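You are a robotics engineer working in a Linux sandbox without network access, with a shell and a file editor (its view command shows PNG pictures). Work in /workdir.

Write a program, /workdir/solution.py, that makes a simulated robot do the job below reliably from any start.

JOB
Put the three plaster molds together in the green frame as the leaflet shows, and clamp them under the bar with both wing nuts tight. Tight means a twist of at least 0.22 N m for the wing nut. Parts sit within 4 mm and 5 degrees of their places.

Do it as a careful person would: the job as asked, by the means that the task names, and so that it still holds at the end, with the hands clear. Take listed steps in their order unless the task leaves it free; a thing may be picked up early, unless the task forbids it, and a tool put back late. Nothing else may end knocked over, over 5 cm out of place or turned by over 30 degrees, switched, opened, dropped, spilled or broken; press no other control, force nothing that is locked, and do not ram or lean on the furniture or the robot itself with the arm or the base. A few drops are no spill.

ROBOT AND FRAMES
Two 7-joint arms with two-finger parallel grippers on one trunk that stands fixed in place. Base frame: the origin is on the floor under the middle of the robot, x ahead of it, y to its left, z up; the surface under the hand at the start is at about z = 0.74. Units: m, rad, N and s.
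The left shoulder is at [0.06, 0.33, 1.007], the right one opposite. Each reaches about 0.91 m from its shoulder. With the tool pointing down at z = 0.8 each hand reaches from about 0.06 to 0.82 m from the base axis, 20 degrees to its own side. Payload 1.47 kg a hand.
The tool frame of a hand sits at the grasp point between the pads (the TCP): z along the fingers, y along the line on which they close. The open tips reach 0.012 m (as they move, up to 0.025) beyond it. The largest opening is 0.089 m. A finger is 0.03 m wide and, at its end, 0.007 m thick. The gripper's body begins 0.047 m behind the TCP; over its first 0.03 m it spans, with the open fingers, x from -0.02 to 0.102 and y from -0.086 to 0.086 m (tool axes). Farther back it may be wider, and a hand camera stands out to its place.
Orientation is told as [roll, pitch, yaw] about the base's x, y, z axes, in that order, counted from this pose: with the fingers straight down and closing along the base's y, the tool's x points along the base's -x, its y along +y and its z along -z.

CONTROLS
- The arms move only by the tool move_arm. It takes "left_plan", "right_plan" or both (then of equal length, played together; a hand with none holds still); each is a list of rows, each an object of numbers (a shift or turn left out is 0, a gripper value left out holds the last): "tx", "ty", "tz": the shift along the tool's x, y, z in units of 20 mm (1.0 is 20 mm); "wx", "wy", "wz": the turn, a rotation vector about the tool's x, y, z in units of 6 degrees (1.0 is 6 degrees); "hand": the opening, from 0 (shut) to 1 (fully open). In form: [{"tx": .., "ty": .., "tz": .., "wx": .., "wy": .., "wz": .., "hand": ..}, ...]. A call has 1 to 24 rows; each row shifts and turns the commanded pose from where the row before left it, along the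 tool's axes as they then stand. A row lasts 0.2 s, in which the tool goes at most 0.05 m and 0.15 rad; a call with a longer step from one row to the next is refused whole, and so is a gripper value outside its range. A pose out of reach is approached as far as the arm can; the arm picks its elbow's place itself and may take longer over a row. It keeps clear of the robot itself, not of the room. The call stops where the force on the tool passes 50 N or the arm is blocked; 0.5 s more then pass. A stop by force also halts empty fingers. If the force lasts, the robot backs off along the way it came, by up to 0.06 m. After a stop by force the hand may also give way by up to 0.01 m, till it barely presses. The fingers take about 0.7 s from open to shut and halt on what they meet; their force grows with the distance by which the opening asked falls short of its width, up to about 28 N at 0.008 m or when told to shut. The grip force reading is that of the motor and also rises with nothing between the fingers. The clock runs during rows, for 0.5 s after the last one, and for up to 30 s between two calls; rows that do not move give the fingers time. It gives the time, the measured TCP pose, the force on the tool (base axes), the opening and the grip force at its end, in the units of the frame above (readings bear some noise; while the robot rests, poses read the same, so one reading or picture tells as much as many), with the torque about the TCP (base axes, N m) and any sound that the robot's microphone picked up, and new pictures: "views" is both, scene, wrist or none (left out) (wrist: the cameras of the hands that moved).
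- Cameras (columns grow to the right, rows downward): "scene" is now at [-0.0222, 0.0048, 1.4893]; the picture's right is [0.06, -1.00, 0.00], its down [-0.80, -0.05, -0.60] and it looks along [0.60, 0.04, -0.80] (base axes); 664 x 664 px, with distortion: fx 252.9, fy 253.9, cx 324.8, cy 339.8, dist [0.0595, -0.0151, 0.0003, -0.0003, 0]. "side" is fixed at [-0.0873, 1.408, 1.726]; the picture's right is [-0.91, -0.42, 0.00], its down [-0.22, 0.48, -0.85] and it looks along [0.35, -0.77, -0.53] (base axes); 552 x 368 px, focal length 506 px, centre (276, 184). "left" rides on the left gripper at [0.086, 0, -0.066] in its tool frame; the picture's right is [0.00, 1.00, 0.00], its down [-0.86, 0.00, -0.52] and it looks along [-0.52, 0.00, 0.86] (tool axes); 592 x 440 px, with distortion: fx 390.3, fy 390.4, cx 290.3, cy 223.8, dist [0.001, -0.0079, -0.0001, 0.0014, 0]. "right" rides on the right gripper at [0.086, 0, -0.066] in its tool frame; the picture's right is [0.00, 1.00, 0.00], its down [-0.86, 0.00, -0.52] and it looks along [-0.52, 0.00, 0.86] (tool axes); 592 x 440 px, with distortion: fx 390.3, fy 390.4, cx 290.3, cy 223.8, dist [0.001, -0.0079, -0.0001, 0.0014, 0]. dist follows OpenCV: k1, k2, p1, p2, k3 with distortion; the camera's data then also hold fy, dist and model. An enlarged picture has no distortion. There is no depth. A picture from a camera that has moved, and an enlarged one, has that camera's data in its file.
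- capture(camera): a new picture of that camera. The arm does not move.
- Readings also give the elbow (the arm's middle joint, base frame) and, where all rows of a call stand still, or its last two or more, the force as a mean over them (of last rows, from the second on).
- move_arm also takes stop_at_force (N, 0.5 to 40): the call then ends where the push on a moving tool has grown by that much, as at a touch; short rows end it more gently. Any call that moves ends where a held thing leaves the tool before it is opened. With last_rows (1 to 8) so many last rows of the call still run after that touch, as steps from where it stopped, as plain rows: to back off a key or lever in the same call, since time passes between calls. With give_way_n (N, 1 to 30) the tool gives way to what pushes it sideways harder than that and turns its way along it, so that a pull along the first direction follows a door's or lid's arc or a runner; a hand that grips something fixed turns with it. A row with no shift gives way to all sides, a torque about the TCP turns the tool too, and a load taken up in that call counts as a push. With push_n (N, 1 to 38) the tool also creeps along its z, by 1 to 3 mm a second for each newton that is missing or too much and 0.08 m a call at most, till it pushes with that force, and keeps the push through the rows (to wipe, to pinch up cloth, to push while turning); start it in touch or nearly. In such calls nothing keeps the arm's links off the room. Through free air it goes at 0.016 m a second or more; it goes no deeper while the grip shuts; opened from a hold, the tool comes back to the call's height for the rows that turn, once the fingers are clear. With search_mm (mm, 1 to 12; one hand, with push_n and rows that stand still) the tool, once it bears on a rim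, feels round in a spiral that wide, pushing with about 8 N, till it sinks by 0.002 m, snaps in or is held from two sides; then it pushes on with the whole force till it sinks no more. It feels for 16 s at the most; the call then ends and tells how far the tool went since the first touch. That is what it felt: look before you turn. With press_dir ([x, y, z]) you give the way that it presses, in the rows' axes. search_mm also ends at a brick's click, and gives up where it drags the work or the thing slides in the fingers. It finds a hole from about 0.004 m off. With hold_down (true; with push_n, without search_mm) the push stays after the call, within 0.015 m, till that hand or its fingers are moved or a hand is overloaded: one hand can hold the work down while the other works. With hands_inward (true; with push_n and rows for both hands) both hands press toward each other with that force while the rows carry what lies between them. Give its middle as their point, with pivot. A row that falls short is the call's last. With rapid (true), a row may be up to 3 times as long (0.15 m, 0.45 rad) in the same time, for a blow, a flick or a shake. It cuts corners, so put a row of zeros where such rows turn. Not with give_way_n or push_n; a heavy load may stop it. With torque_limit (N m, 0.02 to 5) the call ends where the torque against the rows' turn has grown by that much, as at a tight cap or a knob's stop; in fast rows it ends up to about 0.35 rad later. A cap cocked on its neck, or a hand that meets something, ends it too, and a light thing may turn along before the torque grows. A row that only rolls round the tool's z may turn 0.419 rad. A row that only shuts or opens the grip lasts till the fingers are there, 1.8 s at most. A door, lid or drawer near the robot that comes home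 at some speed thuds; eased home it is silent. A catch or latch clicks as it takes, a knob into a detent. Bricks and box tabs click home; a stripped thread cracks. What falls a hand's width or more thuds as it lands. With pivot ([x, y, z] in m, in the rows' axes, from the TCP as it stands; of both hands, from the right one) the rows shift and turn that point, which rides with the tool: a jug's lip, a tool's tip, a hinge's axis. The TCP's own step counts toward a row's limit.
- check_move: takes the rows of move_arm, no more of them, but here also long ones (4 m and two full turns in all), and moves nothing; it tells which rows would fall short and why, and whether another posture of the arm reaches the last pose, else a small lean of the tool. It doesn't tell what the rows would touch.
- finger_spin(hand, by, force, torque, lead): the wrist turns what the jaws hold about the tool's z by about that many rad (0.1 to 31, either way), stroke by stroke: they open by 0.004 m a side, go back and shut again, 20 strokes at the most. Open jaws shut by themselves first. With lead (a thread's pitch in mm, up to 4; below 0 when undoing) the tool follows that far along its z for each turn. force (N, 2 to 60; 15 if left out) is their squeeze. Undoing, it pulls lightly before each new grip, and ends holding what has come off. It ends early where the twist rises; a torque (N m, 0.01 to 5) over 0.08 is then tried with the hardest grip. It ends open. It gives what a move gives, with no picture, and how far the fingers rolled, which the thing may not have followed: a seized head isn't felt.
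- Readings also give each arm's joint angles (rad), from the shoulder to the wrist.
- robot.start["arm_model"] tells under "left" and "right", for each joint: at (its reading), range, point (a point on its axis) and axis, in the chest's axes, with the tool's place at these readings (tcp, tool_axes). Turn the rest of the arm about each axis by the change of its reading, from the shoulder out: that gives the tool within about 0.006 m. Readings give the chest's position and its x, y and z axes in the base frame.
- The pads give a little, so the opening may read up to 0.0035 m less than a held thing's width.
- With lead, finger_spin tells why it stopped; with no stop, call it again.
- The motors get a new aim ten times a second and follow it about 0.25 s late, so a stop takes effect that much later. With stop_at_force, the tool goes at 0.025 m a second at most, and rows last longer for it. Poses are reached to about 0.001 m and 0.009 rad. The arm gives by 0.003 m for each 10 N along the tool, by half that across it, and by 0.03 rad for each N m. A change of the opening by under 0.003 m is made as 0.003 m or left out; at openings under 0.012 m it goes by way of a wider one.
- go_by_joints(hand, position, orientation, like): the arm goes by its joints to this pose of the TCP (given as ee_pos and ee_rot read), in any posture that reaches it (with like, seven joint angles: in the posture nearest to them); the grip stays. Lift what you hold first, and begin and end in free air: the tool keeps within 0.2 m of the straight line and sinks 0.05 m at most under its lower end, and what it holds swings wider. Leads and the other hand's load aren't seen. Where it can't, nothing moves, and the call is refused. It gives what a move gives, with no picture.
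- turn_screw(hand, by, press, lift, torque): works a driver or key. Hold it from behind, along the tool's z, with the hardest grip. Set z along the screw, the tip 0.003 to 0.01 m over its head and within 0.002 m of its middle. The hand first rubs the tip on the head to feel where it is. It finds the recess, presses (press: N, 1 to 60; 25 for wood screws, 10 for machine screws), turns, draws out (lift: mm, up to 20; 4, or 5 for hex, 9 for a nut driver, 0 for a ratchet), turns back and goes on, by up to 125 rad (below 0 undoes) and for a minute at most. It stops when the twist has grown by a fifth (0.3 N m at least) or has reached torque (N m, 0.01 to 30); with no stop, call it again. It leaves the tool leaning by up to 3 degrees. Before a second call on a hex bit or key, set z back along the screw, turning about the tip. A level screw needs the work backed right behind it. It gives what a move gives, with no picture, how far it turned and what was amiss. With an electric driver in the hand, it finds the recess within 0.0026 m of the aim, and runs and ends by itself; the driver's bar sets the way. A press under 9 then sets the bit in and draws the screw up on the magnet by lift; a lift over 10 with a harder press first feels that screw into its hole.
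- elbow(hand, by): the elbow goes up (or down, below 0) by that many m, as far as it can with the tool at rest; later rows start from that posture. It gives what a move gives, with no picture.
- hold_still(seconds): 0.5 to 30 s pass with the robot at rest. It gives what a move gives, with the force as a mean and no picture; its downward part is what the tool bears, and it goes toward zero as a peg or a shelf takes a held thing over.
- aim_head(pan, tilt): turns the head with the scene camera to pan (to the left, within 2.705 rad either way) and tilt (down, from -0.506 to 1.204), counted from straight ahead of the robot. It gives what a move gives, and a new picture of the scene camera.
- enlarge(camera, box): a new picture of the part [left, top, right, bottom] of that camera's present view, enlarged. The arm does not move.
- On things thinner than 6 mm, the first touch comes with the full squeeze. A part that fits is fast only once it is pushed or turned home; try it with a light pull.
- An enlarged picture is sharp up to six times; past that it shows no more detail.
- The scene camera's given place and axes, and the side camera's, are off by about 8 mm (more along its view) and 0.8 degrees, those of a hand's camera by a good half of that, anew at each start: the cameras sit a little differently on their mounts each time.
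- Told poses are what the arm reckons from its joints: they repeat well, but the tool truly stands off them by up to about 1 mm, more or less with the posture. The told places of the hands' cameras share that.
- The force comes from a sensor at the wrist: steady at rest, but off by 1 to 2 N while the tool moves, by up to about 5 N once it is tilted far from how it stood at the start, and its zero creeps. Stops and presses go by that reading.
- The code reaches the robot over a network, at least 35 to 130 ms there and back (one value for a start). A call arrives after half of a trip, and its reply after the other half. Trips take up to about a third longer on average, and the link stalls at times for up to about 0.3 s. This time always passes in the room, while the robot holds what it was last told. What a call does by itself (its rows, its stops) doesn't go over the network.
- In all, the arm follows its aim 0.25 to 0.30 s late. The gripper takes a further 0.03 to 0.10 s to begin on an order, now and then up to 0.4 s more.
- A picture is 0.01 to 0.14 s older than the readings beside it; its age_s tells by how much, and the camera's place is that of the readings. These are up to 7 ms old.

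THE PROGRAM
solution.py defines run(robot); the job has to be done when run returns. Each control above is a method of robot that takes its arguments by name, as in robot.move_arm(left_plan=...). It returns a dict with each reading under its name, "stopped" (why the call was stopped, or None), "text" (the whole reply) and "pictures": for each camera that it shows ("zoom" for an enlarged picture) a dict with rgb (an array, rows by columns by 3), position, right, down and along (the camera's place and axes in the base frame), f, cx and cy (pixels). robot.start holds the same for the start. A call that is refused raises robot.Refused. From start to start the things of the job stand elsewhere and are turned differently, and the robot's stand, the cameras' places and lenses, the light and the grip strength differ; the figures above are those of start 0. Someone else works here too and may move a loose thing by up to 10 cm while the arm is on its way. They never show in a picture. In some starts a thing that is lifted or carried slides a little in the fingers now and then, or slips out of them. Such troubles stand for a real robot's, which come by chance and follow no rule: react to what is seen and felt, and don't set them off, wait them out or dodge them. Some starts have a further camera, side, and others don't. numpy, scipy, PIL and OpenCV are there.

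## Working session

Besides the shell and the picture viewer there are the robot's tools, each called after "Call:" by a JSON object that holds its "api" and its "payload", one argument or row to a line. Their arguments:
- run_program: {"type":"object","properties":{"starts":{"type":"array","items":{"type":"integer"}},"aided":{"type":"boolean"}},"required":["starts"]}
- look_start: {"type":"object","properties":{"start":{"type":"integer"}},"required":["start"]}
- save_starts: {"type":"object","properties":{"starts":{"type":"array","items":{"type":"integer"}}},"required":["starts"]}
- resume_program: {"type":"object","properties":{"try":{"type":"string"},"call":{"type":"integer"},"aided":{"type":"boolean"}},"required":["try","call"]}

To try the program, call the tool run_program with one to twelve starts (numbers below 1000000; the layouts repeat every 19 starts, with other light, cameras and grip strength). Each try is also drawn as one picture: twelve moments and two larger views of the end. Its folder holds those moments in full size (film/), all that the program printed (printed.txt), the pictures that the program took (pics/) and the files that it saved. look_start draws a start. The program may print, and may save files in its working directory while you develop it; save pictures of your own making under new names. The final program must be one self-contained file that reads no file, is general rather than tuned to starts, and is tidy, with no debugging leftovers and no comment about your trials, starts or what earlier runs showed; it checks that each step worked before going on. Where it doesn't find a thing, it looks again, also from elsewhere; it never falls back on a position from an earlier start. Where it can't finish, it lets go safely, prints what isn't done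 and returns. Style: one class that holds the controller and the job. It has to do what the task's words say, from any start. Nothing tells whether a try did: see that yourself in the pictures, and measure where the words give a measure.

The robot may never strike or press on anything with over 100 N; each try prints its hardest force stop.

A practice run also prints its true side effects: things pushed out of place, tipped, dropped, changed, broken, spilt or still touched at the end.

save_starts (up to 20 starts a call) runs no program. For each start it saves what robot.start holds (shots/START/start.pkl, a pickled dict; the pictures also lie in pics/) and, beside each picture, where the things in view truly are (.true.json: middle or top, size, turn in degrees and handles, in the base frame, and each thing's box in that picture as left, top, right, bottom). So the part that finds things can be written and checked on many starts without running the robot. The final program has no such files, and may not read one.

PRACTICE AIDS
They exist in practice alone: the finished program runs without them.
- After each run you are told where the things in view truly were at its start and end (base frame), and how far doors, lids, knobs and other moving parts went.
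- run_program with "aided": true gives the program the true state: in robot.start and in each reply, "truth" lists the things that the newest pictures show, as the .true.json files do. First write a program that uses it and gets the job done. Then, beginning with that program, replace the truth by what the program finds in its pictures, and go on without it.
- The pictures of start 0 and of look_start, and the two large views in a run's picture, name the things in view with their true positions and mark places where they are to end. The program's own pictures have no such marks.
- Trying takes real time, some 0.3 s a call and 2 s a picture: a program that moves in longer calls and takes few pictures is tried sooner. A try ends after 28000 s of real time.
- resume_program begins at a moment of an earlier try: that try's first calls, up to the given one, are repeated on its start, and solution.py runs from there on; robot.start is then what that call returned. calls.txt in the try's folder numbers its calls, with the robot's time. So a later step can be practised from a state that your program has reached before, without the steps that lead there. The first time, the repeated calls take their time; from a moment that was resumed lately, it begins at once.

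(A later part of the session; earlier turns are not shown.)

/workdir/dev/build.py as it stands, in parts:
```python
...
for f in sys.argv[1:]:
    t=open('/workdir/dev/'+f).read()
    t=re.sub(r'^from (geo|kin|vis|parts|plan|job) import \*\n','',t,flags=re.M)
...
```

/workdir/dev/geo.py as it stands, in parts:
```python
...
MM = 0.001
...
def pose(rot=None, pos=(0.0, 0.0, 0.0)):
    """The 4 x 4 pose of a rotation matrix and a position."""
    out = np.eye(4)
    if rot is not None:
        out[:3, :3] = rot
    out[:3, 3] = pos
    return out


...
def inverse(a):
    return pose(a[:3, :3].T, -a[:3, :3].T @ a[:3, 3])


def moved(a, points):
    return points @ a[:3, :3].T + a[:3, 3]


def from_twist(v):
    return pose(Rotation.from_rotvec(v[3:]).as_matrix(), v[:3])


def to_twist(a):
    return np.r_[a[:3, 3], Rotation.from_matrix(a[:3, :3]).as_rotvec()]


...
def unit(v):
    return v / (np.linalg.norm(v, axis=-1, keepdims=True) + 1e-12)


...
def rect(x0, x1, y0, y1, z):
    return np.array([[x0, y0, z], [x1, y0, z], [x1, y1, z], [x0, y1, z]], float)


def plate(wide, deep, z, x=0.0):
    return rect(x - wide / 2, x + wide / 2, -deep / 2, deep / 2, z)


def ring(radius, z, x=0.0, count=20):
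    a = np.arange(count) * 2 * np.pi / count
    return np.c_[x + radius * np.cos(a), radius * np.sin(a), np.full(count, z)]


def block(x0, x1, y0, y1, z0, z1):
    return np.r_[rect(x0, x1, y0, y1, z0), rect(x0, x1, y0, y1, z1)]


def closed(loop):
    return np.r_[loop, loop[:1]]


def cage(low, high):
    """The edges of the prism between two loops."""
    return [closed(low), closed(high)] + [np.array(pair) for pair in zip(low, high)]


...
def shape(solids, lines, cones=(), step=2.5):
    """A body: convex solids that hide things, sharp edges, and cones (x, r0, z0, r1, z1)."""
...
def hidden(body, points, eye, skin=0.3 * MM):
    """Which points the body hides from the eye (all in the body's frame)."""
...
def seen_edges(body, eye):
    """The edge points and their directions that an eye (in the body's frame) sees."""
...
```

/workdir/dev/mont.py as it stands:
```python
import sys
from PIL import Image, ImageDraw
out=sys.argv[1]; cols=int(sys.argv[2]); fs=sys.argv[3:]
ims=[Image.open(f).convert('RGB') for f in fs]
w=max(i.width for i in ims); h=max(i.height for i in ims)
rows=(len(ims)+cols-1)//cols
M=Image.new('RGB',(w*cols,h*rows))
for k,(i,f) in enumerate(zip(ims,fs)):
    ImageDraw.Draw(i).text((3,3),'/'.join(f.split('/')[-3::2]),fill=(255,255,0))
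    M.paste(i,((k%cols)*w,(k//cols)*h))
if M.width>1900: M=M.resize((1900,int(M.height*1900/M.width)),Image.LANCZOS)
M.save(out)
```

Call:
{"api": "run_program", "payload": {
  "starts": [30,31,32,33,34,35,36,37],
  "aided": true
}}

```text
start 30: the program ran to its end; ended at 57 s after 31 calls; force stops 0; side effects: none; picture: runs/012_start30/film.png
truly, at the start (base frame, m): mold foot middle [0.515, 0.335, 0.763], turned -90.0 degrees; mold half middle [0.543, 0.219, 0.785], turned 142.0 degrees; mold half middle [0.551, -0.223, 0.785], turned 67.0 degrees; mold collar middle [0.538, -0.337, 0.764], turned 0.0 degrees; mold foot middle [0.4, 0.335, 0.763], turned -90.0 degrees; mold half middle [0.393, 0.242, 0.785], turned -154.0 degrees; mold half middle [0.433, -0.231, 0.785], turned -175.0 degrees; mold collar middle [0.385, -0.352, 0.764], turned 1.0 degrees; mold foot middle [0.266, 0.295, 0.763], turned -173.0 degrees; mold half middle [0.268, 0.193, 0.785], turned 71.0 degrees; mold half middle [0.3, -0.23, 0.785], turned 168.0 degrees; mold collar middle [0.303, -0.383, 0.764], turned 6.0 degrees; clamp bar middle [0.34, 0.0, 0.761], turned -90.0 degrees; wing nut middle [0.254, 0.075, 0.759], turned 43.0 degrees; wing nut middle [0.268, -0.088, 0.759], turned -136.0 degrees; mold frame middle [0.46, 0.0, 0.821], turned -90.0 degrees
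truly, at the end (base frame, m): mold foot middle [0.515, 0.335, 0.763], turned -90.0 degrees; mold half middle [0.543, 0.219, 0.785], turned 142.0 degrees; mold half middle [0.551, -0.223, 0.785], turned 67.0 degrees; mold collar middle [0.538, -0.337, 0.764], turned 0.0 degrees; mold foot middle [0.4, 0.335, 0.763], turned -90.0 degrees; mold half middle [0.393, 0.242, 0.785], turned -154.0 degrees; mold half middle [0.433, -0.231, 0.785], turned -175.0 degrees; mold collar middle [0.385, -0.352, 0.764], turned 1.0 degrees; mold foot middle [0.266, 0.295, 0.763], turned -173.0 degrees; mold half middle [0.268, 0.193, 0.785], turned 71.0 degrees; mold half middle [0.3, -0.23, 0.785], turned 168.0 degrees; mold collar middle [0.303, -0.383, 0.764], turned 6.0 degrees; clamp bar middle [0.34, 0.0, 0.761], turned -90.0 degrees; wing nut middle [0.254, 0.075, 0.759], turned 43.0 degrees; wing nut middle [0.268, -0.088, 0.759], turned -136.0 degrees
frame [ 0.473 -0.011  0.76 ]

start 31: the program ran to its end; ended at 56 s after 31 calls; force stops 0; side effects: none; picture: runs/012_start31/film.png
truly, at the start (base frame, m): mold foot middle [0.582, 0.311, 0.76], turned 27.0 degrees; mold half middle [0.5, 0.185, 0.785], turned -37.0 degrees; mold half middle [0.523, -0.29, 0.785], turned 125.0 degrees; mold collar middle [0.531, -0.394, 0.764], turned 51.0 degrees; mold foot middle [0.479, 0.281, 0.763], turned 17.0 degrees; mold half middle [0.406, 0.173, 0.785], turned -176.0 degrees; mold half middle [0.424, -0.271, 0.785], turned 62.0 degrees; mold collar middle [0.4, -0.385, 0.764], turned -90.0 degrees; mold foot middle [0.255, 0.324, 0.763], turned -175.0 degrees; mold half middle [0.248, -0.016, 0.785], turned -141.0 degrees; mold half middle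 [0.241, -0.384, 0.785], turned -94.0 degrees; mold collar middle [0.352, -0.48, 0.758], turned -1.0 degrees; clamp bar middle [0.34, -0.05, 0.761], turned -90.0 degrees; wing nut middle [0.253, 0.105, 0.759], turned 17.0 degrees; wing nut middle [0.276, -0.263, 0.759], turned 35.0 degrees; mold frame middle [0.46, -0.05, 0.821], turned -90.0 degrees
truly, at the end (base frame, m): mold foot middle [0.582, 0.311, 0.76], turned 27.0 degrees; mold half middle [0.5, 0.185, 0.785], turned -37.0 degrees; mold half middle [0.523, -0.29, 0.785], turned 125.0 degrees; mold collar middle [0.531, -0.394, 0.764], turned 51.0 degrees; mold foot middle [0.479, 0.281, 0.763], turned 17.0 degrees; mold half middle [0.406, 0.173, 0.785], turned -176.0 degrees; mold half middle [0.424, -0.271, 0.785], turned 62.0 degrees; mold collar middle [0.4, -0.385, 0.764], turned -90.0 degrees; mold foot middle [0.255, 0.324, 0.763], turned -175.0 degrees; mold half middle [0.248, -0.016, 0.785], turned -141.0 degrees; mold half middle [0.241, -0.384, 0.785], turned -94.0 degrees; mold collar middle [0.352, -0.48, 0.758], turned -1.0 degrees; clamp bar middle [0.34, -0.05, 0.761], turned -90.0 degrees; wing nut middle [0.253, 0.105, 0.759], turned 17.0 degrees; wing nut middle [0.276, -0.263, 0.759], turned 35.0 degrees
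frame [ 0.468 -0.067  0.76 ]

start 32: the program ran to its end; ended at 57 s after 31 calls; force stops 0; side effects: none; picture: runs/012_start32/film.png
truly, at the start (base frame, m): mold foot middle [0.63, 0.321, 0.76], turned -148.0 degrees; mold half middle [0.593, 0.196, 0.785], turned -70.0 degrees; mold half middle [0.513, -0.288, 0.785], turned 76.0 degrees; mold collar middle [0.562, -0.419, 0.764], turned 79.0 degrees; mold foot middle [0.45, 0.285, 0.763], turned -90.0 degrees; mold half middle [0.449, 0.19, 0.785], turned -90.0 degrees; mold half middle [0.437, -0.293, 0.785], turned 147.0 degrees; mold collar middle [0.449, -0.418, 0.764], turned 128.0 degrees; mold foot middle [0.31, 0.3, 0.763], turned 154.0 degrees; mold half middle [0.315, 0.185, 0.785], turned -63.0 degrees; mold half middle [0.299, -0.305, 0.785], turned 26.0 degrees; mold collar middle [0.352, -0.445, 0.763], turned 1.0 degrees; clamp bar middle [0.39, -0.05, 0.761], turned -90.0 degrees; wing nut middle [0.292, -0.022, 0.759], turned 41.0 degrees; wing nut middle [0.328, -0.111, 0.759], turned -5.0 degrees; mold frame middle [0.51, -0.05, 0.821], turned -90.0 degrees
truly, at the end (base frame, m): mold foot middle [0.63, 0.321, 0.76], turned -148.0 degrees; mold half middle [0.593, 0.196, 0.785], turned -70.0 degrees; mold half middle [0.513, -0.288, 0.785], turned 76.0 degrees; mold collar middle [0.562, -0.419, 0.764], turned 79.0 degrees; mold foot middle [0.45, 0.285, 0.763], turned -90.0 degrees; mold half middle [0.449, 0.19, 0.785], turned -90.0 degrees; mold half middle [0.437, -0.293, 0.785], turned 147.0 degrees; mold collar middle [0.449, -0.418, 0.764], turned 128.0 degrees; mold foot middle [0.31, 0.3, 0.763], turned 154.0 degrees; mold half middle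 [0.315, 0.185, 0.785], turned -63.0 degrees; mold half middle [0.299, -0.305, 0.785], turned 26.0 degrees; mold collar middle [0.352, -0.445, 0.763], turned 1.0 degrees; clamp bar middle [0.39, -0.05, 0.761], turned -90.0 degrees; wing nut middle [0.292, -0.022, 0.759], turned 41.0 degrees; wing nut middle [0.328, -0.111, 0.759], turned -5.0 degrees
frame [ 0.494 -0.033  0.76 ]

start 33: the program ran to its end; ended at 57 s after 31 calls; force stops 0; side effects: none; picture: runs/012_start33/film.png
truly, at the start (base frame, m): mold foot middle [0.687, 0.377, 0.759], turned 155.0 degrees; mold half middle [0.624, 0.266, 0.785], turned 113.0 degrees; mold half middle [0.641, -0.166, 0.785], turned 86.0 degrees; mold collar middle [0.581, -0.272, 0.764], turned -180.0 degrees; mold foot middle [0.5, 0.385, 0.763], turned -90.0 degrees; mold half middle [0.499, 0.29, 0.785], turned -90.0 degrees; mold half middle [0.501, -0.19, 0.785], turned 90.0 degrees; mold collar middle [0.5, -0.285, 0.764], turned -90.0 degrees; mold foot middle [0.376, 0.432, 0.763], turned -91.0 degrees; mold half middle [0.386, 0.29, 0.785], turned 109.0 degrees; mold half middle [0.353, 0.078, 0.785], turned 20.0 degrees; mold collar middle [0.435, -0.372, 0.758], turned 73.0 degrees; clamp bar middle [0.44, 0.05, 0.761], turned -90.0 degrees; wing nut middle [0.342, 0.193, 0.759], turned 116.0 degrees; wing nut middle [0.439, -0.172, 0.759], turned -137.0 degrees; mold board middle [0.5, 0.05, 0.746], turned -90.0 degrees
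truly, at the end (base frame, m): mold foot middle [0.687, 0.377, 0.759], turned 155.0 degrees; mold half middle [0.624, 0.266, 0.785], turned 113.0 degrees; mold half middle [0.641, -0.166, 0.785], turned 86.0 degrees; mold collar middle [0.581, -0.272, 0.764], turned -180.0 degrees; mold foot middle [0.5, 0.385, 0.763], turned -90.0 degrees; mold half middle [0.499, 0.29, 0.785], turned -90.0 degrees; mold half middle [0.501, -0.19, 0.785], turned 90.0 degrees; mold collar middle [0.5, -0.285, 0.764], turned -90.0 degrees; mold foot middle [0.376, 0.432, 0.763], turned -91.0 degrees; mold half middle [0.386, 0.29, 0.785], turned 109.0 degrees; mold half middle [0.353, 0.078, 0.785], turned 20.0 degrees; mold collar middle [0.435, -0.372, 0.758], turned 73.0 degrees; clamp bar middle [0.44, 0.05, 0.761], turned -90.0 degrees; wing nut middle [0.342, 0.193, 0.759], turned 116.0 degrees; wing nut middle [0.439, -0.172, 0.759], turned -137.0 degrees
frame [0.551 0.051 0.76 ]

start 34: the program ran to its end; ended at 56 s after 31 calls; force stops 0; side effects: none; picture: runs/012_start34/film.png
truly, at the start (base frame, m): mold foot middle [0.515, 0.385, 0.763], turned -90.0 degrees; mold half middle [0.498, 0.278, 0.785], turned -48.0 degrees; mold half middle [0.53, -0.188, 0.785], turned 69.0 degrees; mold collar middle [0.513, -0.3, 0.764], turned -102.0 degrees; mold foot middle [0.4, 0.385, 0.763], turned -90.0 degrees; mold half middle [0.394, 0.274, 0.785], turned -70.0 degrees; mold half middle [0.422, -0.172, 0.785], turned 169.0 degrees; mold collar middle [0.396, -0.362, 0.76], turned -33.0 degrees; mold foot middle [0.26, 0.453, 0.76], turned 68.0 degrees; mold half middle [0.29, 0.336, 0.785], turned -10.0 degrees; mold half middle [0.26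, -0.125, 0.785], turned -93.0 degrees; mold collar middle [0.291, -0.382, 0.758], turned 3.0 degrees; clamp bar middle [0.34, 0.05, 0.761], turned -90.0 degrees; wing nut middle [0.272, 0.02, 0.759], turned 80.0 degrees; wing nut middle [0.259, -0.273, 0.759], turned 103.0 degrees; mold frame middle [0.46, 0.05, 0.821], turned -90.0 degrees
truly, at the end (base frame, m): mold foot middle [0.515, 0.385, 0.763], turned -90.0 degrees; mold half middle [0.498, 0.278, 0.785], turned -48.0 degrees; mold half middle [0.53, -0.188, 0.785], turned 69.0 degrees; mold collar middle [0.513, -0.3, 0.764], turned -102.0 degrees; mold foot middle [0.4, 0.385, 0.763], turned -90.0 degrees; mold half middle [0.394, 0.274, 0.785], turned -70.0 degrees; mold half middle [0.422, -0.172, 0.785], turned 169.0 degrees; mold collar middle [0.396, -0.362, 0.76], turned -33.0 degrees; mold foot middle [0.26, 0.453, 0.76], turned 68.0 degrees; mold half middle [0.29, 0.336, 0.785], turned -10.0 degrees; mold half middle [0.26, -0.125, 0.785], turned -93.0 degrees; mold collar middle [0.291, -0.382, 0.758], turned 3.0 degrees; clamp bar middle [0.34, 0.05, 0.761], turned -90.0 degrees; wing nut middle [0.272, 0.02, 0.759], turned 80.0 degrees; wing nut middle [0.259, -0.273, 0.759], turned 103.0 degrees
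frame [0.453 0.052 0.76 ]

start 35: the program ran to its end; ended at 58 s after 31 calls; force stops 0; side effects: none; picture: runs/012_start35/film.png
truly, at the start (base frame, m): mold foot middle [0.565, 0.335, 0.763], turned -90.0 degrees; mold half middle [0.688, 0.28, 0.762], turned -69.0 degrees; mold half middle [0.515, -0.214, 0.785], turned -11.0 degrees; mold collar middle [0.548, -0.371, 0.764], turned 156.0 degrees; mold foot middle [0.45, 0.335, 0.763], turned -90.0 degrees; mold half middle [0.479, 0.219, 0.785], turned 88.0 degrees; mold half middle [0.451, -0.24, 0.785], turned 90.0 degrees; mold collar middle [0.395, -0.428, 0.759], turned 133.0 degrees; mold foot middle [0.335, 0.38, 0.763], turned 0.0 degrees; mold half middle [0.356, 0.239, 0.785], turned 63.0 degrees; mold half middle [0.299, -0.131, 0.785], turned 19.0 degrees; mold collar middle [0.335, -0.335, 0.764], turned -90.0 degrees; clamp bar middle [0.39, 0.0, 0.761], turned -90.0 degrees; wing nut middle [0.331, 0.147, 0.759], turned -22.0 degrees; wing nut middle [0.305, -0.002, 0.759], turned 131.0 degrees; mold frame middle [0.51, 0.0, 0.821], turned -90.0 degrees
truly, at the end (base frame, m): mold foot middle [0.565, 0.335, 0.763], turned -90.0 degrees; mold half middle [0.688, 0.28, 0.762], turned -69.0 degrees; mold half middle [0.515, -0.214, 0.785], turned -11.0 degrees; mold collar middle [0.548, -0.371, 0.764], turned 156.0 degrees; mold foot middle [0.45, 0.335, 0.763], turned -90.0 degrees; mold half middle [0.479, 0.219, 0.785], turned 88.0 degrees; mold half middle [0.451, -0.24, 0.785], turned 90.0 degrees; mold collar middle [0.395, -0.428, 0.759], turned 133.0 degrees; mold foot middle [0.335, 0.38, 0.763], turned 0.0 degrees; mold half middle [0.356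, 0.239, 0.785], turned 63.0 degrees; mold half middle [0.299, -0.131, 0.785], turned 19.0 degrees; mold collar middle [0.335, -0.335, 0.764], turned -90.0 degrees; clamp bar middle [0.39, 0.0, 0.761], turned -90.0 degrees; wing nut middle [0.331, 0.147, 0.759], turned -22.0 degrees; wing nut middle [0.305, -0.002, 0.759], turned 131.0 degrees
frame [0.508 0.001 0.76 ]

start 36: the program ran to its end; ended at 57 s after 31 calls; force stops 0; side effects: none; picture: runs/012_start36/film.png
truly, at the start (base frame, m): mold foot middle [0.565, 0.335, 0.763], turned -90.0 degrees; mold half middle [0.549, 0.24, 0.785], turned -90.0 degrees; mold half middle [0.589, -0.212, 0.785], turned 28.0 degrees; mold collar middle [0.348, -0.307, 0.764], turned 98.0 degrees; mold foot middle [0.45, 0.335, 0.763], turned -90.0 degrees; mold half middle [0.382, 0.258, 0.785], turned -75.0 degrees; mold half middle [0.451, -0.24, 0.785], turned 90.0 degrees; mold collar middle [0.45, -0.335, 0.764], turned -90.0 degrees; mold foot middle [0.332, 0.366, 0.763], turned 95.0 degrees; mold half middle [0.295, 0.229, 0.785], turned 171.0 degrees; mold half middle [0.277, -0.442, 0.761], turned -25.0 degrees; mold collar middle [0.436, -0.425, 0.758], turned -75.0 degrees; clamp bar middle [0.39, 0.0, 0.761], turned -90.0 degrees; wing nut middle [0.32, 0.11, 0.763], turned -90.0 degrees; wing nut middle [0.36, -0.227, 0.759], turned -59.0 degrees; mold frame middle [0.51, 0.0, 0.821], turned -90.0 degrees
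truly, at the end (base frame, m): mold foot middle [0.565, 0.335, 0.763], turned -90.0 degrees; mold half middle [0.549, 0.24, 0.785], turned -90.0 degrees; mold half middle [0.589, -0.212, 0.785], turned 28.0 degrees; mold collar middle [0.348, -0.307, 0.764], turned 98.0 degrees; mold foot middle [0.45, 0.335, 0.763], turned -90.0 degrees; mold half middle [0.382, 0.258, 0.785], turned -75.0 degrees; mold half middle [0.451, -0.24, 0.785], turned 90.0 degrees; mold collar middle [0.45, -0.335, 0.764], turned -90.0 degrees; mold foot middle [0.332, 0.366, 0.763], turned 95.0 degrees; mold half middle [0.295, 0.229, 0.785], turned 171.0 degrees; mold half middle [0.277, -0.442, 0.761], turned -25.0 degrees; mold collar middle [0.436, -0.425, 0.758], turned -75.0 degrees; clamp bar middle [0.39, 0.0, 0.761], turned -90.0 degrees; wing nut middle [0.32, 0.11, 0.763], turned -90.0 degrees; wing nut middle [0.36, -0.227, 0.759], turned -59.0 degrees
frame [ 0.524 -0.085  0.76 ]

start 37: the program ran to its end; ended at 58 s after 31 calls; force stops 0; side effects: none; picture: runs/012_start37/film.png
truly, at the start (base frame, m): mold foot middle [0.679, 0.332, 0.76], turned -89.0 degrees; mold half middle [0.697, 0.26, 0.773], turned -6.0 degrees; mold half middle [0.717, -0.264, 0.773], turned 102.0 degrees; mold collar middle [0.391, -0.433, 0.752], turned 91.0 degrees; mold foot middle [0.5, 0.335, 0.763], turned -90.0 degrees; mold half middle [0.472, 0.246, 0.785], turned -89.0 degrees; mold half middle [0.369, -0.19, 0.785], turned 120.0 degrees; mold collar middle [0.403, -0.288, 0.764], turned 91.0 degrees; mold foot middle [0.362, 0.366, 0.763], turned 0.0 degrees; mold half middle [0.351, 0.248, 0.785], turned -176.0 degrees; mold half middle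 [0.366, -0.106, 0.785], turned 61.0 degrees; mold collar middle [0.632, -0.302, 0.764], turned -166.0 degrees; clamp bar middle [0.44, 0.0, 0.761], turned -90.0 degrees; wing nut middle [0.361, 0.133, 0.759], turned -10.0 degrees; wing nut middle [0.348, 0.037, 0.759], turned -23.0 degrees; mold board middle [0.5, 0.0, 0.746], turned -90.0 degrees
truly, at the end (base frame, m): mold foot middle [0.679, 0.332, 0.76], turned -89.0 degrees; mold half middle [0.697, 0.26, 0.773], turned -6.0 degrees; mold half middle [0.717, -0.264, 0.773], turned 102.0 degrees; mold collar middle [0.391, -0.433, 0.752], turned 91.0 degrees; mold foot middle [0.5, 0.335, 0.763], turned -90.0 degrees; mold half middle [0.472, 0.246, 0.785], turned -89.0 degrees; mold half middle [0.369, -0.19, 0.785], turned 120.0 degrees; mold collar middle [0.403, -0.288, 0.764], turned 91.0 degrees; mold foot middle [0.362, 0.366, 0.763], turned 0.0 degrees; mold half middle [0.351, 0.248, 0.785], turned -176.0 degrees; mold half middle [0.366, -0.106, 0.785], turned 61.0 degrees; mold collar middle [0.632, -0.302, 0.764], turned -166.0 degrees; clamp bar middle [0.44, 0.0, 0.761], turned -90.0 degrees; wing nut middle [0.361, 0.133, 0.759], turned -10.0 degrees; wing nut middle [0.348, 0.037, 0.759], turned -23.0 degrees
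frame [ 0.583 -0.086  0.76 ]
STOP left None ['left hand out of reach, approached as far as the arm canrow 17 (row 17: the arm is stretched; short by 0.007 m and 0.017 rad)'] [ 0.43409344 -0.2046505   1.06354729]
```

```bash
cd /workdir; ls runs/011_start22 runs/011_start22/pics; python dev/mont.py /tmp/m.png 4 $(ls runs/011_start22/pics/*_left.png runs/011_start22/pics/*_right.png | grep -v 000_)
```

```text
runs/011_start22:
calls.txt
film
film.png
log.pkl
pics
printed.txt
solution.py

runs/011_start22/pics:
000_left.json
000_left.png
000_right.json
000_right.png
000_scene.json
000_scene.png
000_side.json
000_side.png
007_scene.json
007_scene.png
009_left.json
009_left.png
012_left.json
012_left.png
014_left.json
014_left.png
017_left.json
017_left.png
019_left.json
019_left.png
022_left.json
022_left.png
026_right.json
026_right.png
028_right.json
028_right.png
031_right.json
031_right.png
033_right.json
033_right.png
036_right.json
036_right.png
038_right.json
038_right.png
```

View /tmp/m.png

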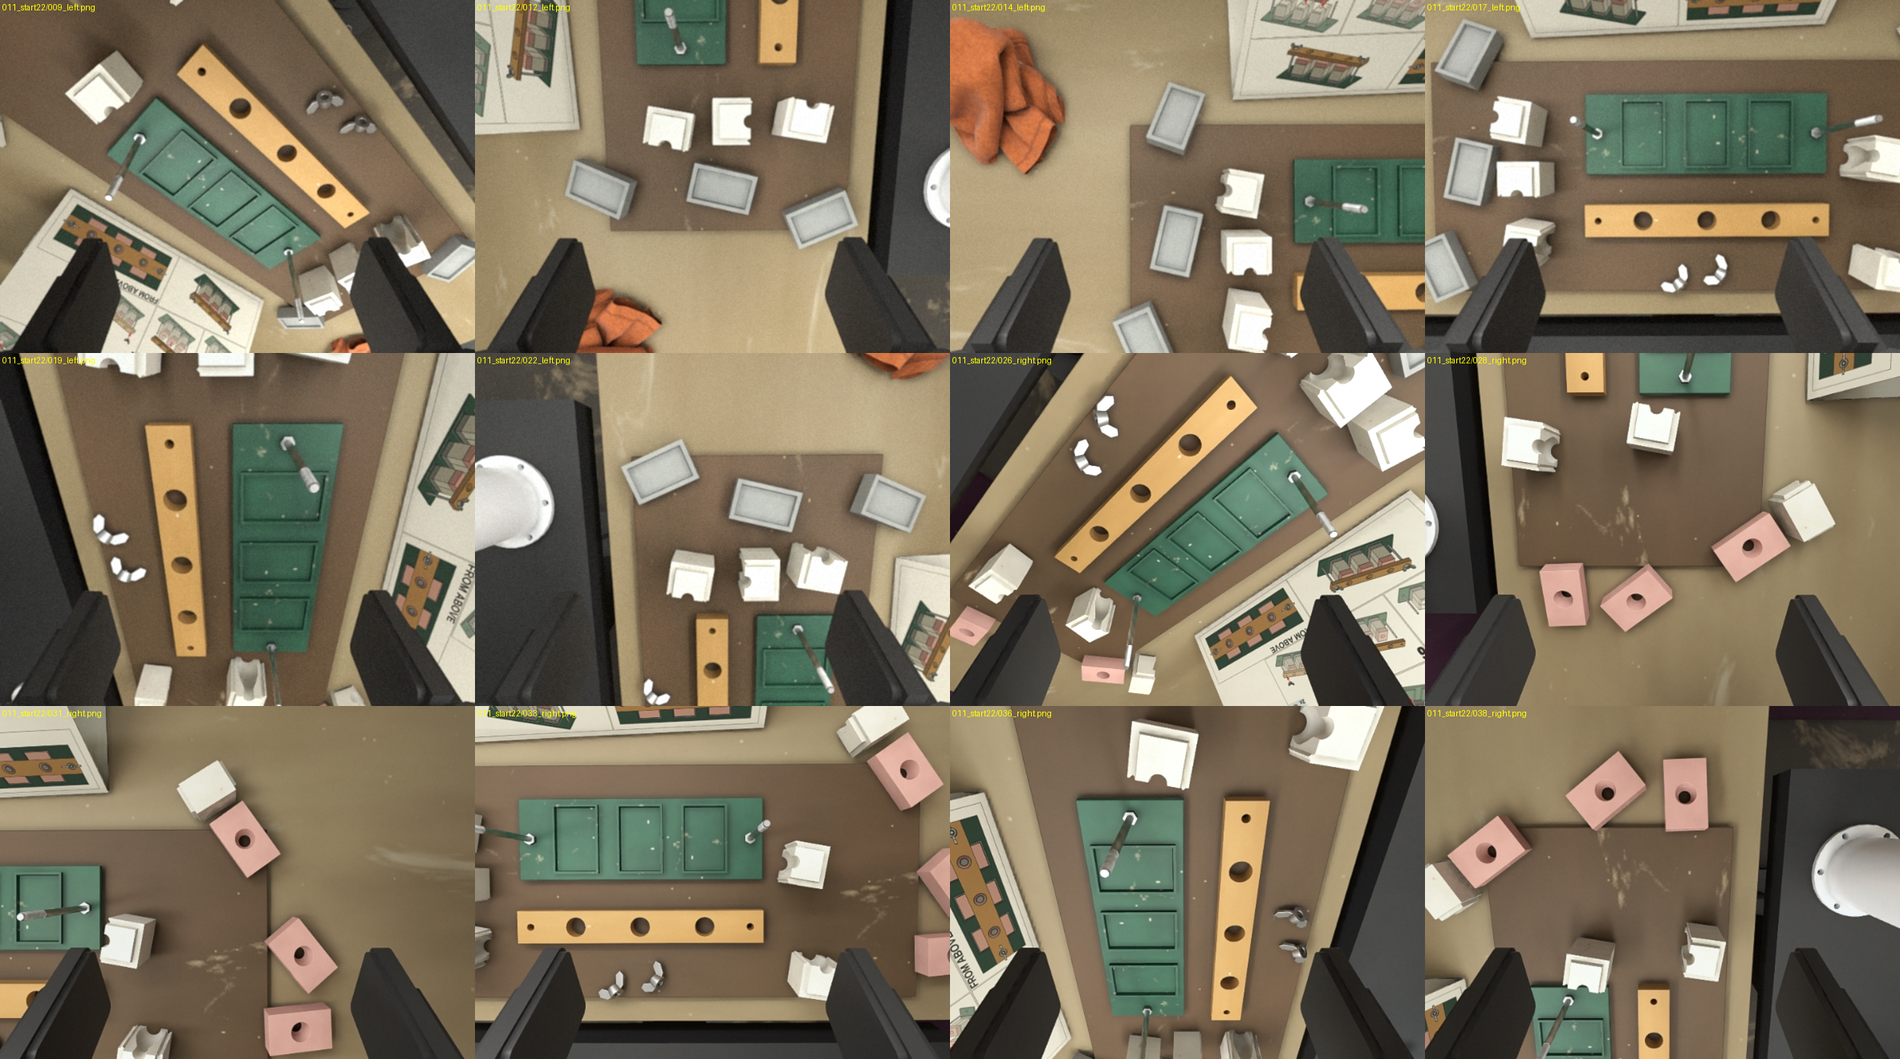

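```bash
cd /workdir; cat > dev/parts.py <<'EOF'
from geo import *
# ---------------------------------------------------------------- the things

TABLE, BOARD = 0.740, 0.752
POCKETS, STUDS = (-88, 0, 88), (-150, 150)


def frame_shape():
    solids, lines = [block(-168, 168, -56, 56, 0, 10)], cage(plate(336, 112, 0), plate(336, 112, 10))
    for x in POCKETS:
        for s in (-1, 1):
            solids.append(block(x + 27.5 * s, x + 30.5 * s, -46.5, 46.5, 0, 14))
            solids.append(block(x - 30.5, x + 30.5, 43.5 * s, 46.5 * s, 0, 14))
        lines += [closed(plate(55 + rim, 87 + rim, z, x)) for rim in (0, 6) for z in (10, 14)]
    solids += [np.r_[ring(4, 0, x, 8), ring(4, 139, x, 8)] for x in STUDS]
    lines += [closed(ring(3, 139, x, 8)) for x in STUDS]
    return shape(solids, lines, [(x, 4, 20, 4, 137) for x in STUDS], 4)


def bar_shape():
    low, high = plate(336, 44, -9), plate(336, 44, 9)
    holes = [ring(13.5, 9, x) for x in POCKETS] + [ring(5, 9, x, 12) for x in STUDS]
    return shape([np.r_[low, high]], cage(low, high) + [closed(hole) for hole in holes], step=4)


def dished(height, side):
    """Solids and edges of a mold block with the tenons' recess in its top (1) or bottom (-1)."""
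    z = side * height / 2
    back, face = plate(52, 84, -z), plate(52, 84, z)
    rim, floor = plate(41, 73, z), plate(38, 70, z - 5 * side)
    walls = [np.vstack([loop[[i - 1, i]] for loop in (back, face, rim, floor)]) for i in range(4)]
    return walls + [np.r_[back, plate(52, 84, z - 5 * side)]], cage(back, face) + cage(rim, floor)


def foot_shape():
    return shape(*dished(22, 1))


def collar_shape():
    solids, lines = dished(24, -1)
    return shape(solids, lines + [closed(ring(13, 12)), closed(ring(8, -7))])


def half_shape():
    """A mold half: the cavity faces -y, its neck is up, the ridge is at +x."""
    cavity = [(9.8, -33), (14.2, -24), (16, -15), (15.4, -5), (7.05, 18.5), (7.9, 33)]
    outline = np.array([[-20, -21], [-26, -21], [-26, 21], [26, 21], [26, -21], [23.8, -21],
                        [21.7, -23], [20, -21]], float)
    ends = [np.c_[outline, np.full(len(outline), z)] for z in (-28, 28)]
    solids = [block(-26, 26, -5, 21, -28, 28)]
    lines = ends + [np.array([ends[0][i], ends[1][i]]) for i in (1, 2, 3, 4, 6)]
    for s, bore in ((-1, cavity[0][0]), (1, cavity[-1][0])):
        root, tip = rect(-20, 20, -21, 15, 28 * s), rect(-18.5, 18.5, -21, 13.5, 33 * s)
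        mouth = ring(bore, 33 * s, 0, 16)[:9] - (0, 21, 0)
        lines += [root[[1, 2, 3, 0]], np.r_[mouth[:1], tip[[1, 2, 3, 0]], mouth[::-1]]]
        lines += [np.array(pair) for pair in zip(root, tip)]
        lines.append(np.array([[s * r, -21, z] for r, z in cavity]))
        solids.append(block(16 * s, 26 * s, -21, 21, -28, 28))
        solids.append(np.r_[rect(-20, 20, bore - 21, 15, 27 * s), rect(-18.5, 18.5, bore - 21, 13.5, 33 * s)])
        solids += [np.r_[rect(e * bore, e * 20, -21, 15, 28 * s), rect(e * bore, e * 18.5, -21, 13.5, 33 * s)]
                   for e in (-1, 1)]
    return shape(solids, lines)


def nut_shape():
    """A wing nut; its origin is 12 mm over its base."""
    wing = [(8.7, -9.3), (14.9, -7.8), (23, 2.4), (21.8, 10.8), (14, 11.1), (7.3, 0.2)]
    solids = [np.r_[ring(9.5, -12, 0, 12), ring(8.1, 0.2, 0, 12)]]
    lines = [closed(ring(r, z, 0, 14)) for r, z in ((9.5, -12), (8.1, 0.2), (4.85, 0.2), (4.85, -12))]
    for s in (-1, 1):
        faces = [np.array([[s * x, y, z] for x, z in wing]) for y in (-1.65, 1.65)]
        solids.append(np.vstack(faces))
        lines += faces
    return shape(solids, lines, [(0, 9.5, -12, 8.1, 0.2)], 1.5)


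SHAPES = {"frame": frame_shape(), "bar": bar_shape(), "foot": foot_shape(), "half": half_shape(),
          "collar": collar_shape(), "nut": nut_shape()}


def thing(kind, place):
    return Record(kind=kind, body=SHAPES[kind], pose=place)
EOF
cat > dev/vis.py <<'EOF'
from geo import *
from parts import *
# ---------------------------------------------------------------- pictures

def finger_tip(width):
    """How far the finger tips reach beyond the TCP at an opening."""
    return np.sqrt(0.055 ** 2 - (width / 2 - 0.00894) ** 2) - 0.03004


def fingers_shape(width):
    """The fingers in the tool's frame, a little larger than life."""
    inner, tip = width / 2 / MM - 1, finger_tip(width) / MM + 1.5
    solids = [block(-16.5, 16.5, s * inner, s * (inner + 10), tip - 43, tip) for s in (-1, 1)]
    solids += [np.r_[rect(-11, 11, s * inner, s * (inner + 15), tip - 10),
                     rect(-11, 11, s * inner, s * (inner + 22), tip - 60)] for s in (-1, 1)]
    return shape(solids, [])


def make_view(picture, hand=None, tool=None, width=0.0):
    """A picture without distortion, with its camera's told pose."""
    rgb, f = picture["rgb"], picture["f"]
    lens = np.array([[f, 0, picture["cx"]], [0, f, picture["cy"]], [0, 0, 1]])
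    if picture.get("dist") is not None:
        true = lens * [[1, 1, 1], [1, picture["fy"] / f, 1], [1, 1, 1]]
        rgb = cv2.undistort(np.ascontiguousarray(rgb), true, np.array(picture["dist"]), None, lens)
    axes = Rotation.from_matrix(np.c_[picture["right"], picture["down"], picture["along"]])
    told = pose(axes.as_matrix(), picture["position"])
    fingers = [Record(body=fingers_shape(width), pose=tool)] if hand else []
    return Record(image=cv2.GaussianBlur(rgb.astype(np.float32), (0, 0), 0.8), f=f,
                  centre=lens[:2, 2] - 0.5, size=np.array(rgb.shape[1::-1]), told=told, pose=told,
                  hand=hand, fingers=fingers)


def project(view, points):
    """Pixels of points (base frame), and whether they are within the picture."""
    local = (points - view.pose[:3, 3]) @ view.pose[:3, :3]
    pixels = view.f * local[..., :2] / np.maximum(local[..., 2:], 0.01) + view.centre
    return pixels, (local[..., 2] > 0.01) & (pixels > 4).all(-1) & (pixels < view.size - 5).all(-1)


def in_sight(view, points, blockers):
    """Which points are in the picture and hidden neither by the fingers nor by the blockers."""
    seen, eye = project(view, points)[1], view.pose[:3, 3]
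    for other in view.fingers + blockers:
        middle = other.pose[:3, 3] - eye
        near = seen & (np.linalg.norm(np.cross(unit(points - eye), middle), axis=1) < other.body.radius)
        if near.any():
            back = inverse(other.pose)
            seen[near] = ~hidden(other.body, moved(back, points[near]), moved(back, eye))
    return seen


def edges_in(view, body, place, blockers=()):
    """A body's visible edge points: in the base frame, as pixels, and their normals in the picture."""
    points, tangents = seen_edges(body, moved(inverse(place), view.pose[:3, 3]))
    points, tangents = moved(place, points), tangents @ place[:3, :3].T
    keep = in_sight(view, points, list(blockers))
    keep &= np.linalg.norm(np.cross(tangents, unit(points - view.pose[:3, 3])), axis=1) > 0.35
    points, tangents = points[keep], tangents[keep]
    pixels = project(view, points)[0]
    run = unit(project(view, points + 0.1 * MM * tangents)[0] - pixels)
    return points, pixels, np.c_[-run[:, 1], run[:, 0]]


def sample(image, pixels):
    pixels = pixels.astype(np.float32)
    return cv2.remap(image, pixels[..., 0], pixels[..., 1], cv2.INTER_LINEAR, borderMode=cv2.BORDER_REPLICATE)


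def edge_offsets(view, pixels, normals, reach):
    """For each point, how far along its normal the picture's likeliest edge lies, and its contrast."""
    steps = np.arange(-reach - 2, reach + 3)
    line = pixels[:, None] + steps[:, None] * normals[:, None]
    run = normals[:, None, ::-1] * (1, -1)
    profile = sum(sample(view.image, line + k * run) for k in (-1.5, 0, 1.5)) / 3
    slope = np.linalg.norm(profile[:, 2:] - profile[:, :-2], axis=2) / 2
    before, here, after = slope[:, :-2], slope[:, 1:-1], slope[:, 2:]
    offset = steps[2:-2] + 0.5 * (before - after) / np.minimum(before - 2 * here + after, -1e-6)
    contrast = np.where((here > before) & (here >= after) & (here > 2.0), here, 0.0)
    best = np.arange(len(pixels)), np.argmax(np.minimum(contrast, 8) / (1 + (3 * offset / reach) ** 2), 1)
    return np.where(contrast[best] > 0, offset[best], 0.0), contrast[best]


# ---------------------------------------------------------------- fitting

def nudged(place, step):
    """A pose shifted, and turned about its own origin, by a step in the base's axes."""
    return pose(Rotation.from_rotvec(step[3:]).as_matrix() @ place[:3, :3], place[:3, 3] + step[:3])


def offset_of(place, guess):
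    spin = Rotation.from_matrix(place[:3, :3] @ guess[:3, :3].T).as_rotvec()
    return np.r_[place[:3, 3] - guess[:3, 3], spin]


def stiffness(sigmas, axes=np.eye(3)):
    """The weight of a guess whose errors along and about the axes are given in mm and degrees."""
    both = np.kron(np.eye(2), axes)
    return both @ np.diag((np.array(sigmas) * np.repeat([MM, np.pi / 180], 3)) ** -2) @ both.T


def adjust(views, loose, scene, reaches, mounts, calibrate=False, sway=0.4):
    """Moves the loose things, given as (thing, stiffness), until their edges lie on those of the
    pictures. Each camera may sway by about so many mm; to calibrate, its mount moves too."""
    guesses = [item.pose for item, _ in loose]
    first_view, first_mount = 6 * len(loose), 6 * (len(loose) + len(views))
    hands, size = list(mounts), first_mount + 6 * len(mounts)
    for reach in reaches:
        normal, pull = np.zeros((size, size)), np.zeros(size)
        for v, view in enumerate(views):
            for k, (item, _) in enumerate(loose):
                blockers = [other for other in scene if other is not item]
                points, pixels, normals = edges_in(view, item.body, item.pose, blockers)
                if len(points) < 12:
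                    continue
                offset, contrast = edge_offsets(view, pixels, normals, reach)
                weight = 0.04 * np.minimum(contrast, 8) / (1 + (4 * offset / reach) ** 2) ** 2
                local = moved(inverse(view.pose), points)
                push = view.f / local[:, 2:] * np.c_[normals, -(normals * local[:, :2]).sum(1) / local[:, 2]]
                camera, push = -np.c_[push, np.cross(local, push)], push @ view.pose[:3, :3].T
                jacobian = np.c_[push, np.cross(points - item.pose[:3, 3], push), camera, camera]
                starts = 6 * k, first_view + 6 * v, first_mount + 6 * hands.index(view.hand)
                at = np.add.outer(starts, np.arange(6)).ravel()
                normal[np.ix_(at, at)] += jacobian.T @ (jacobian * weight[:, None])
                pull[at] += jacobian.T @ (weight * offset)
        sways = [inverse(view.told @ mounts[view.hand]) @ view.pose for view in views]
        priors = [(offset_of(item.pose, guess), stiff) for (item, stiff), guess in zip(loose, guesses)]
        priors += [(to_twist(s), stiffness(np.repeat([sway, sway / 8], 3))) for s in sways]
        priors += [(to_twist(mounts[hand]) * calibrate, stiffness(np.repeat([7, 0.6], 3) * (calibrate + 1e-4)))
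                   for hand in hands]
        for k, (offset, stiff) in enumerate(priors):
            normal[6 * k:6 * k + 6, 6 * k:6 * k + 6] += stiff
            pull[6 * k:6 * k + 6] -= stiff @ offset
        steps = iter(np.linalg.solve(normal, pull).reshape(-1, 6))
        for item, _ in loose:
            item.pose = nudged(item.pose, next(steps))
        sways = [s @ from_twist(next(steps)) for s in sways]
        for hand in hands if calibrate else ():
            mounts[hand] = mounts[hand] @ from_twist(next(steps))
        for view, s in zip(views, sways):
            view.pose = view.told @ mounts[view.hand] @ s
EOF
cat > dev/data.py <<'EOF'
import sys,json,glob,pickle,time
sys.path.insert(0,'/workdir/dev')
from vis import *
from kin import *
from PIL import Image
np.set_printoptions(suppress=True,precision=2,linewidth=160)
CAM=pose(Rotation.from_matrix(np.array([[0,1,0],[-0.8561,0,-0.5167],[-0.5167,0,0.8561]]).T).as_matrix(),(0.086,0,-0.066))
def load(f,width=0.0888):
    j=json.load(open(f[:-4]+'.json')); j['rgb']=np.array(Image.open(f).convert('RGB'))
    hand='left' if 'left' in f else 'right' if 'right' in f else None
    told=pose(Rotation.from_matrix(np.c_[j['right'],j['down'],j['along']]).as_matrix(),j['position'])
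    v=make_view(j,hand,told@inverse(CAM),width); v.name=f; return v
RUNS={int(d.split('start')[1]):d for d in glob.glob('/workdir/runs/01[012]_start*')}
def survey(s): return [load(f) for f in sorted(glob.glob(RUNS[s]+'/pics/*.png')) if '/000_' not in f and 'scene' not in f]
KIND={'mold frame':'frame','clamp bar':'bar','mold foot':'foot','mold half':'half','mold collar':'collar','wing nut':'nut'}
def truth(s):
    th={}
    for c in ['scene','left','right','side']:
        try: d=json.load(open(f'/workdir/shots/{s%19}/pics/000_{c}.true.json'))
        except: continue
        for t in d['things']: th[(t['name'],tuple(t['centre']))]=t
    out=[(KIND[t['name']],np.array(t['centre']),t['yaw'],t['tilt']) for t in th.values() if t['name'] in KIND]
    bar=[o for o in out if o[0]=='bar'][0]
    return [o for o in out if o[0]!='frame']+[('frame',bar[1]+(0.12,0,-0.009),-90,0)]
def overlay(v,things,sc=1,col=(255,0,0)):
    im=cv2.resize(np.clip(v.image,0,255).astype(np.uint8),None,fx=sc,fy=sc,interpolation=cv2.INTER_CUBIC)
    for t in things:
        for u in (edges_in(v,t.body,t.pose,[o for o in things if o is not t])[1]+0.5)*sc-0.5:
            cv2.circle(im,(int(u[0]*16),int(u[1]*16)),10,col,-1,cv2.LINE_AA,4)
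    return im
def tile(ims,out,cols=4,maxw=1900):
    h=max(i.shape[0] for i in ims); w=max(i.shape[1] for i in ims)
    ims=[np.pad(i,((0,h-i.shape[0]),(0,w-i.shape[1]),(0,0))) for i in ims]
    while len(ims)%cols: ims.append(ims[0]*0)
    M=Image.fromarray(np.vstack([np.hstack(ims[i:i+cols]) for i in range(0,len(ims),cols)]))
    if M.width>maxw: M=M.resize((maxw,int(M.height*maxw/M.width)),Image.LANCZOS)
    M.save(out)
def crop(v,things,p,r=0.05,size=300,dots=True):
    u=project(v,np.array(p))[0]; d=np.linalg.norm(v.pose[:3,3]-p); rp=v.f*r/d; sc=size/2/rp
    A=np.array([[sc,0,size/2-sc*u[0]],[0,sc,size/2-sc*u[1]]]); im=cv2.warpAffine(np.clip(v.image,0,255).astype(np.uint8),A,(size,size),flags=cv2.INTER_CUBIC)
    for t in things if dots else ():
        for q in edges_in(v,t.body,t.pose,[o for o in things if o is not t])[1]@A[:,:2].T+A[:,2]:
            cv2.circle(im,(int(q[0]*16),int(q[1]*16)),12,(255,0,0),-1,cv2.LINE_AA,4)
    return im
def show(t): return f"{t.kind:6} {t.pose[:3,3]*1000} yaw {np.degrees(np.arctan2(t.pose[1,0],t.pose[0,0])):.1f} up {t.pose[2,:3]} tilt {np.degrees(np.arccos(np.clip(t.pose[2,2],-1,1))):.1f}"
EOF
cat > /tmp/a.py <<'EOF'
from data import *
ims=[]
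for s in sorted(RUNS):
    v=survey(s); ims+=[np.clip(v[3].image,0,255).astype(np.uint8)[::2,::2], np.clip(v[9].image,0,255).astype(np.uint8)[::2,::2]]
tile(ims[:36],'/tmp/m.png',6)
print(sorted(RUNS))
EOF
cd dev; export OMP_NUM_THREADS=1; PYTHONPATH=. python /tmp/a.py; cat ../runs/011_start22/pics/009_left.json
```

```text
{"position": [0.2439, -0.1967, 1.1242], "right": [-0.7096, 0.7046, -0.0018], "down": [0.5747, 0.5803, 0.5771], "along": [0.4077, 0.4085, -0.8167], "f": 390.3, "cx": 290.3, "cy": 223.8, "fy": 390.4, "dist": [0.001, -0.0079, -0.0001, 0.0014, 0], "model": "radial", "age_s": 0.03}Traceback (most recent call last):
  File "/tmp/a.py", line 1, in <module>
    from data import *
  File "/workdir/dev/data.py", line 3, in <module>
    from vis import *
  File "/workdir/dev/vis.py", line 1, in <module>
    from geo import *
  File "/workdir/dev/geo.py", line 3, in <module>
    import cv2
ModuleNotFoundError: No module named 'cv2'
```

View /tmp/m.png

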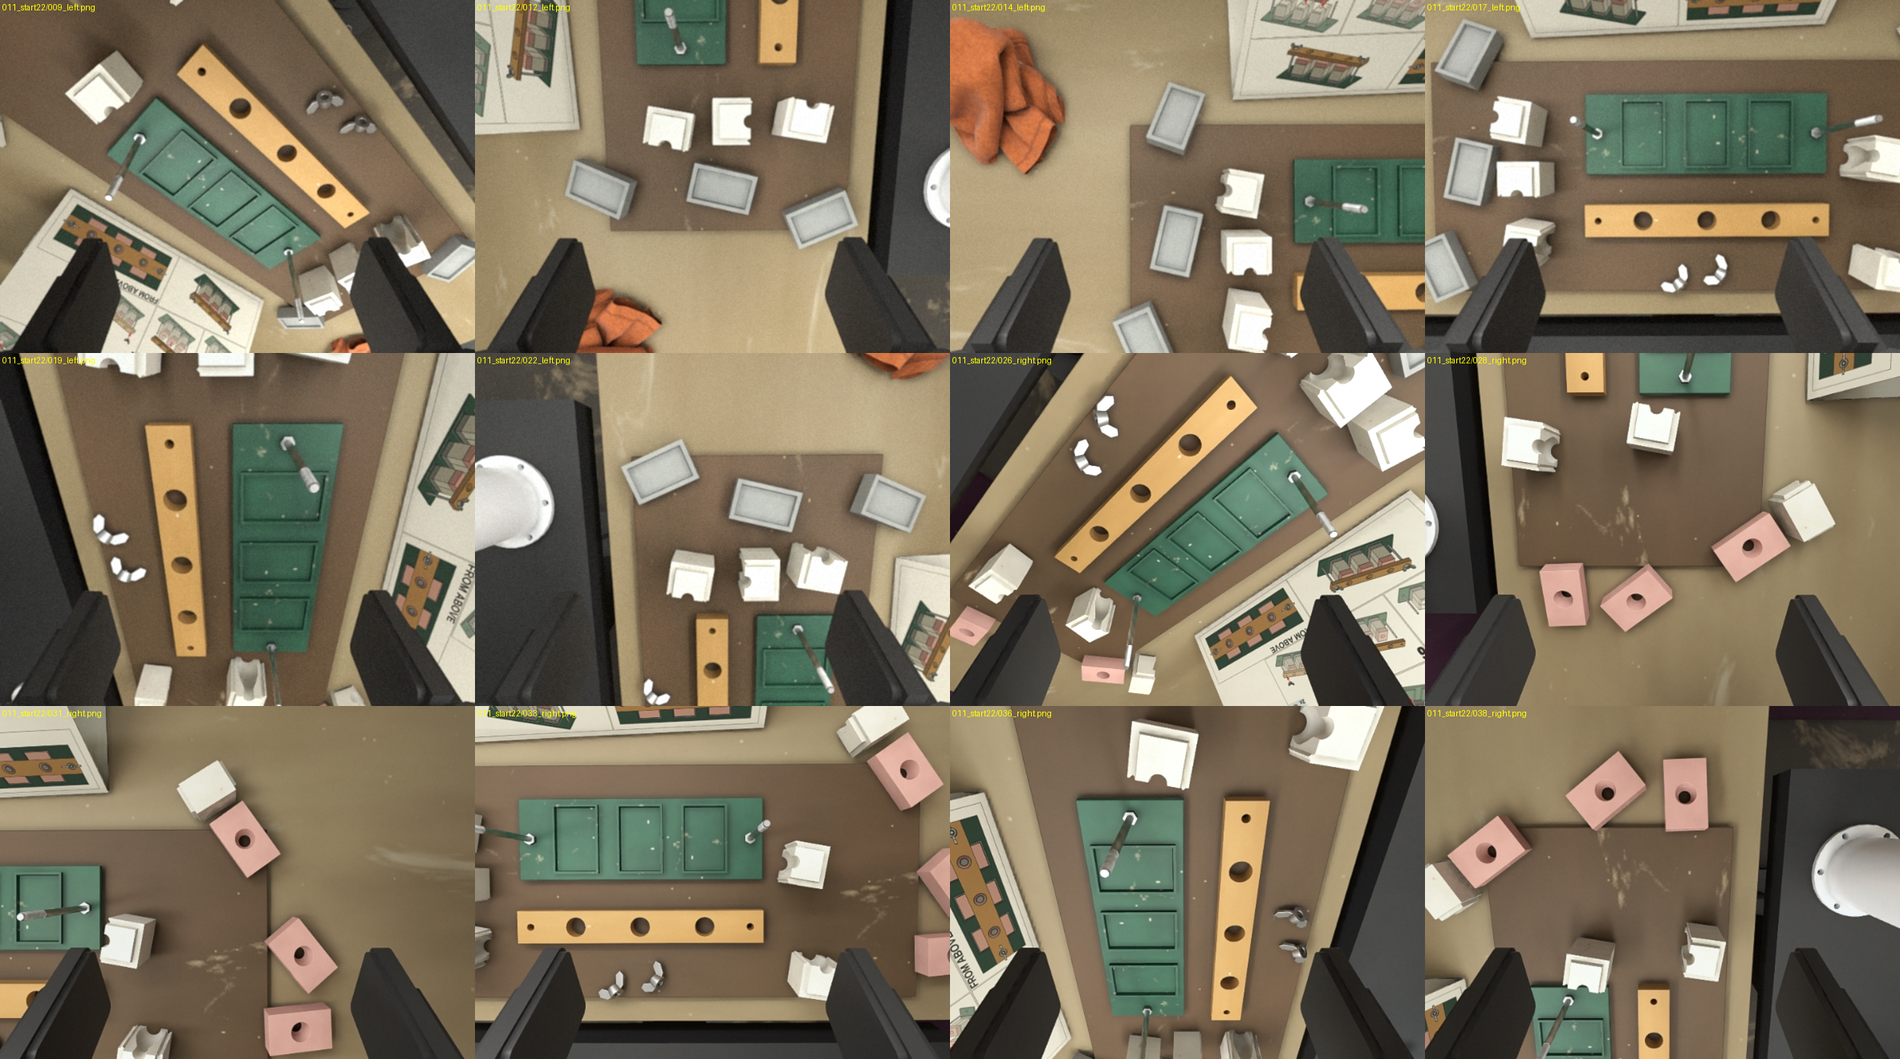

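```bash
cd /workdir/dev; cat > /workdir/dev/py <<'EOF'
#!/bin/bash
export OMP_NUM_THREADS=1 OPENBLAS_NUM_THREADS=1 PYTHONPATH=/workdir/dev:$PYTHONPATH
exec python "$@"
EOF
chmod +x py; ./py /tmp/a.py; ./py -c "
import pickle
s=pickle.load(open('/workdir/shots/0/start.pkl','rb')); print({k:(v if k!='rgb' else v.shape) for k,v in s['pictures']['left'].items()})"
```

```text
[8, 19, 20, 21, 22, 23, 24, 25, 26, 28, 29, 30, 31, 32, 33, 34, 35, 36, 37]
{'position': array([0.32  , 0.2232, 1.1022]), 'right': array([ 0.e+00,  1.e+00, -1.e-04]), 'down': array([ 0.8561, -0.    ,  0.5167]), 'along': array([ 5.167e-01, -1.000e-04, -8.561e-01]), 'f': 390.3, 'cx': 290.3, 'cy': 223.8, 'fy': 390.4, 'dist': array([ 0.001 , -0.0079, -0.0001,  0.0014,  0.    ]), 'model': 'radial', 'age_s': 0.038, 'rgb': (440, 592, 3)}
```

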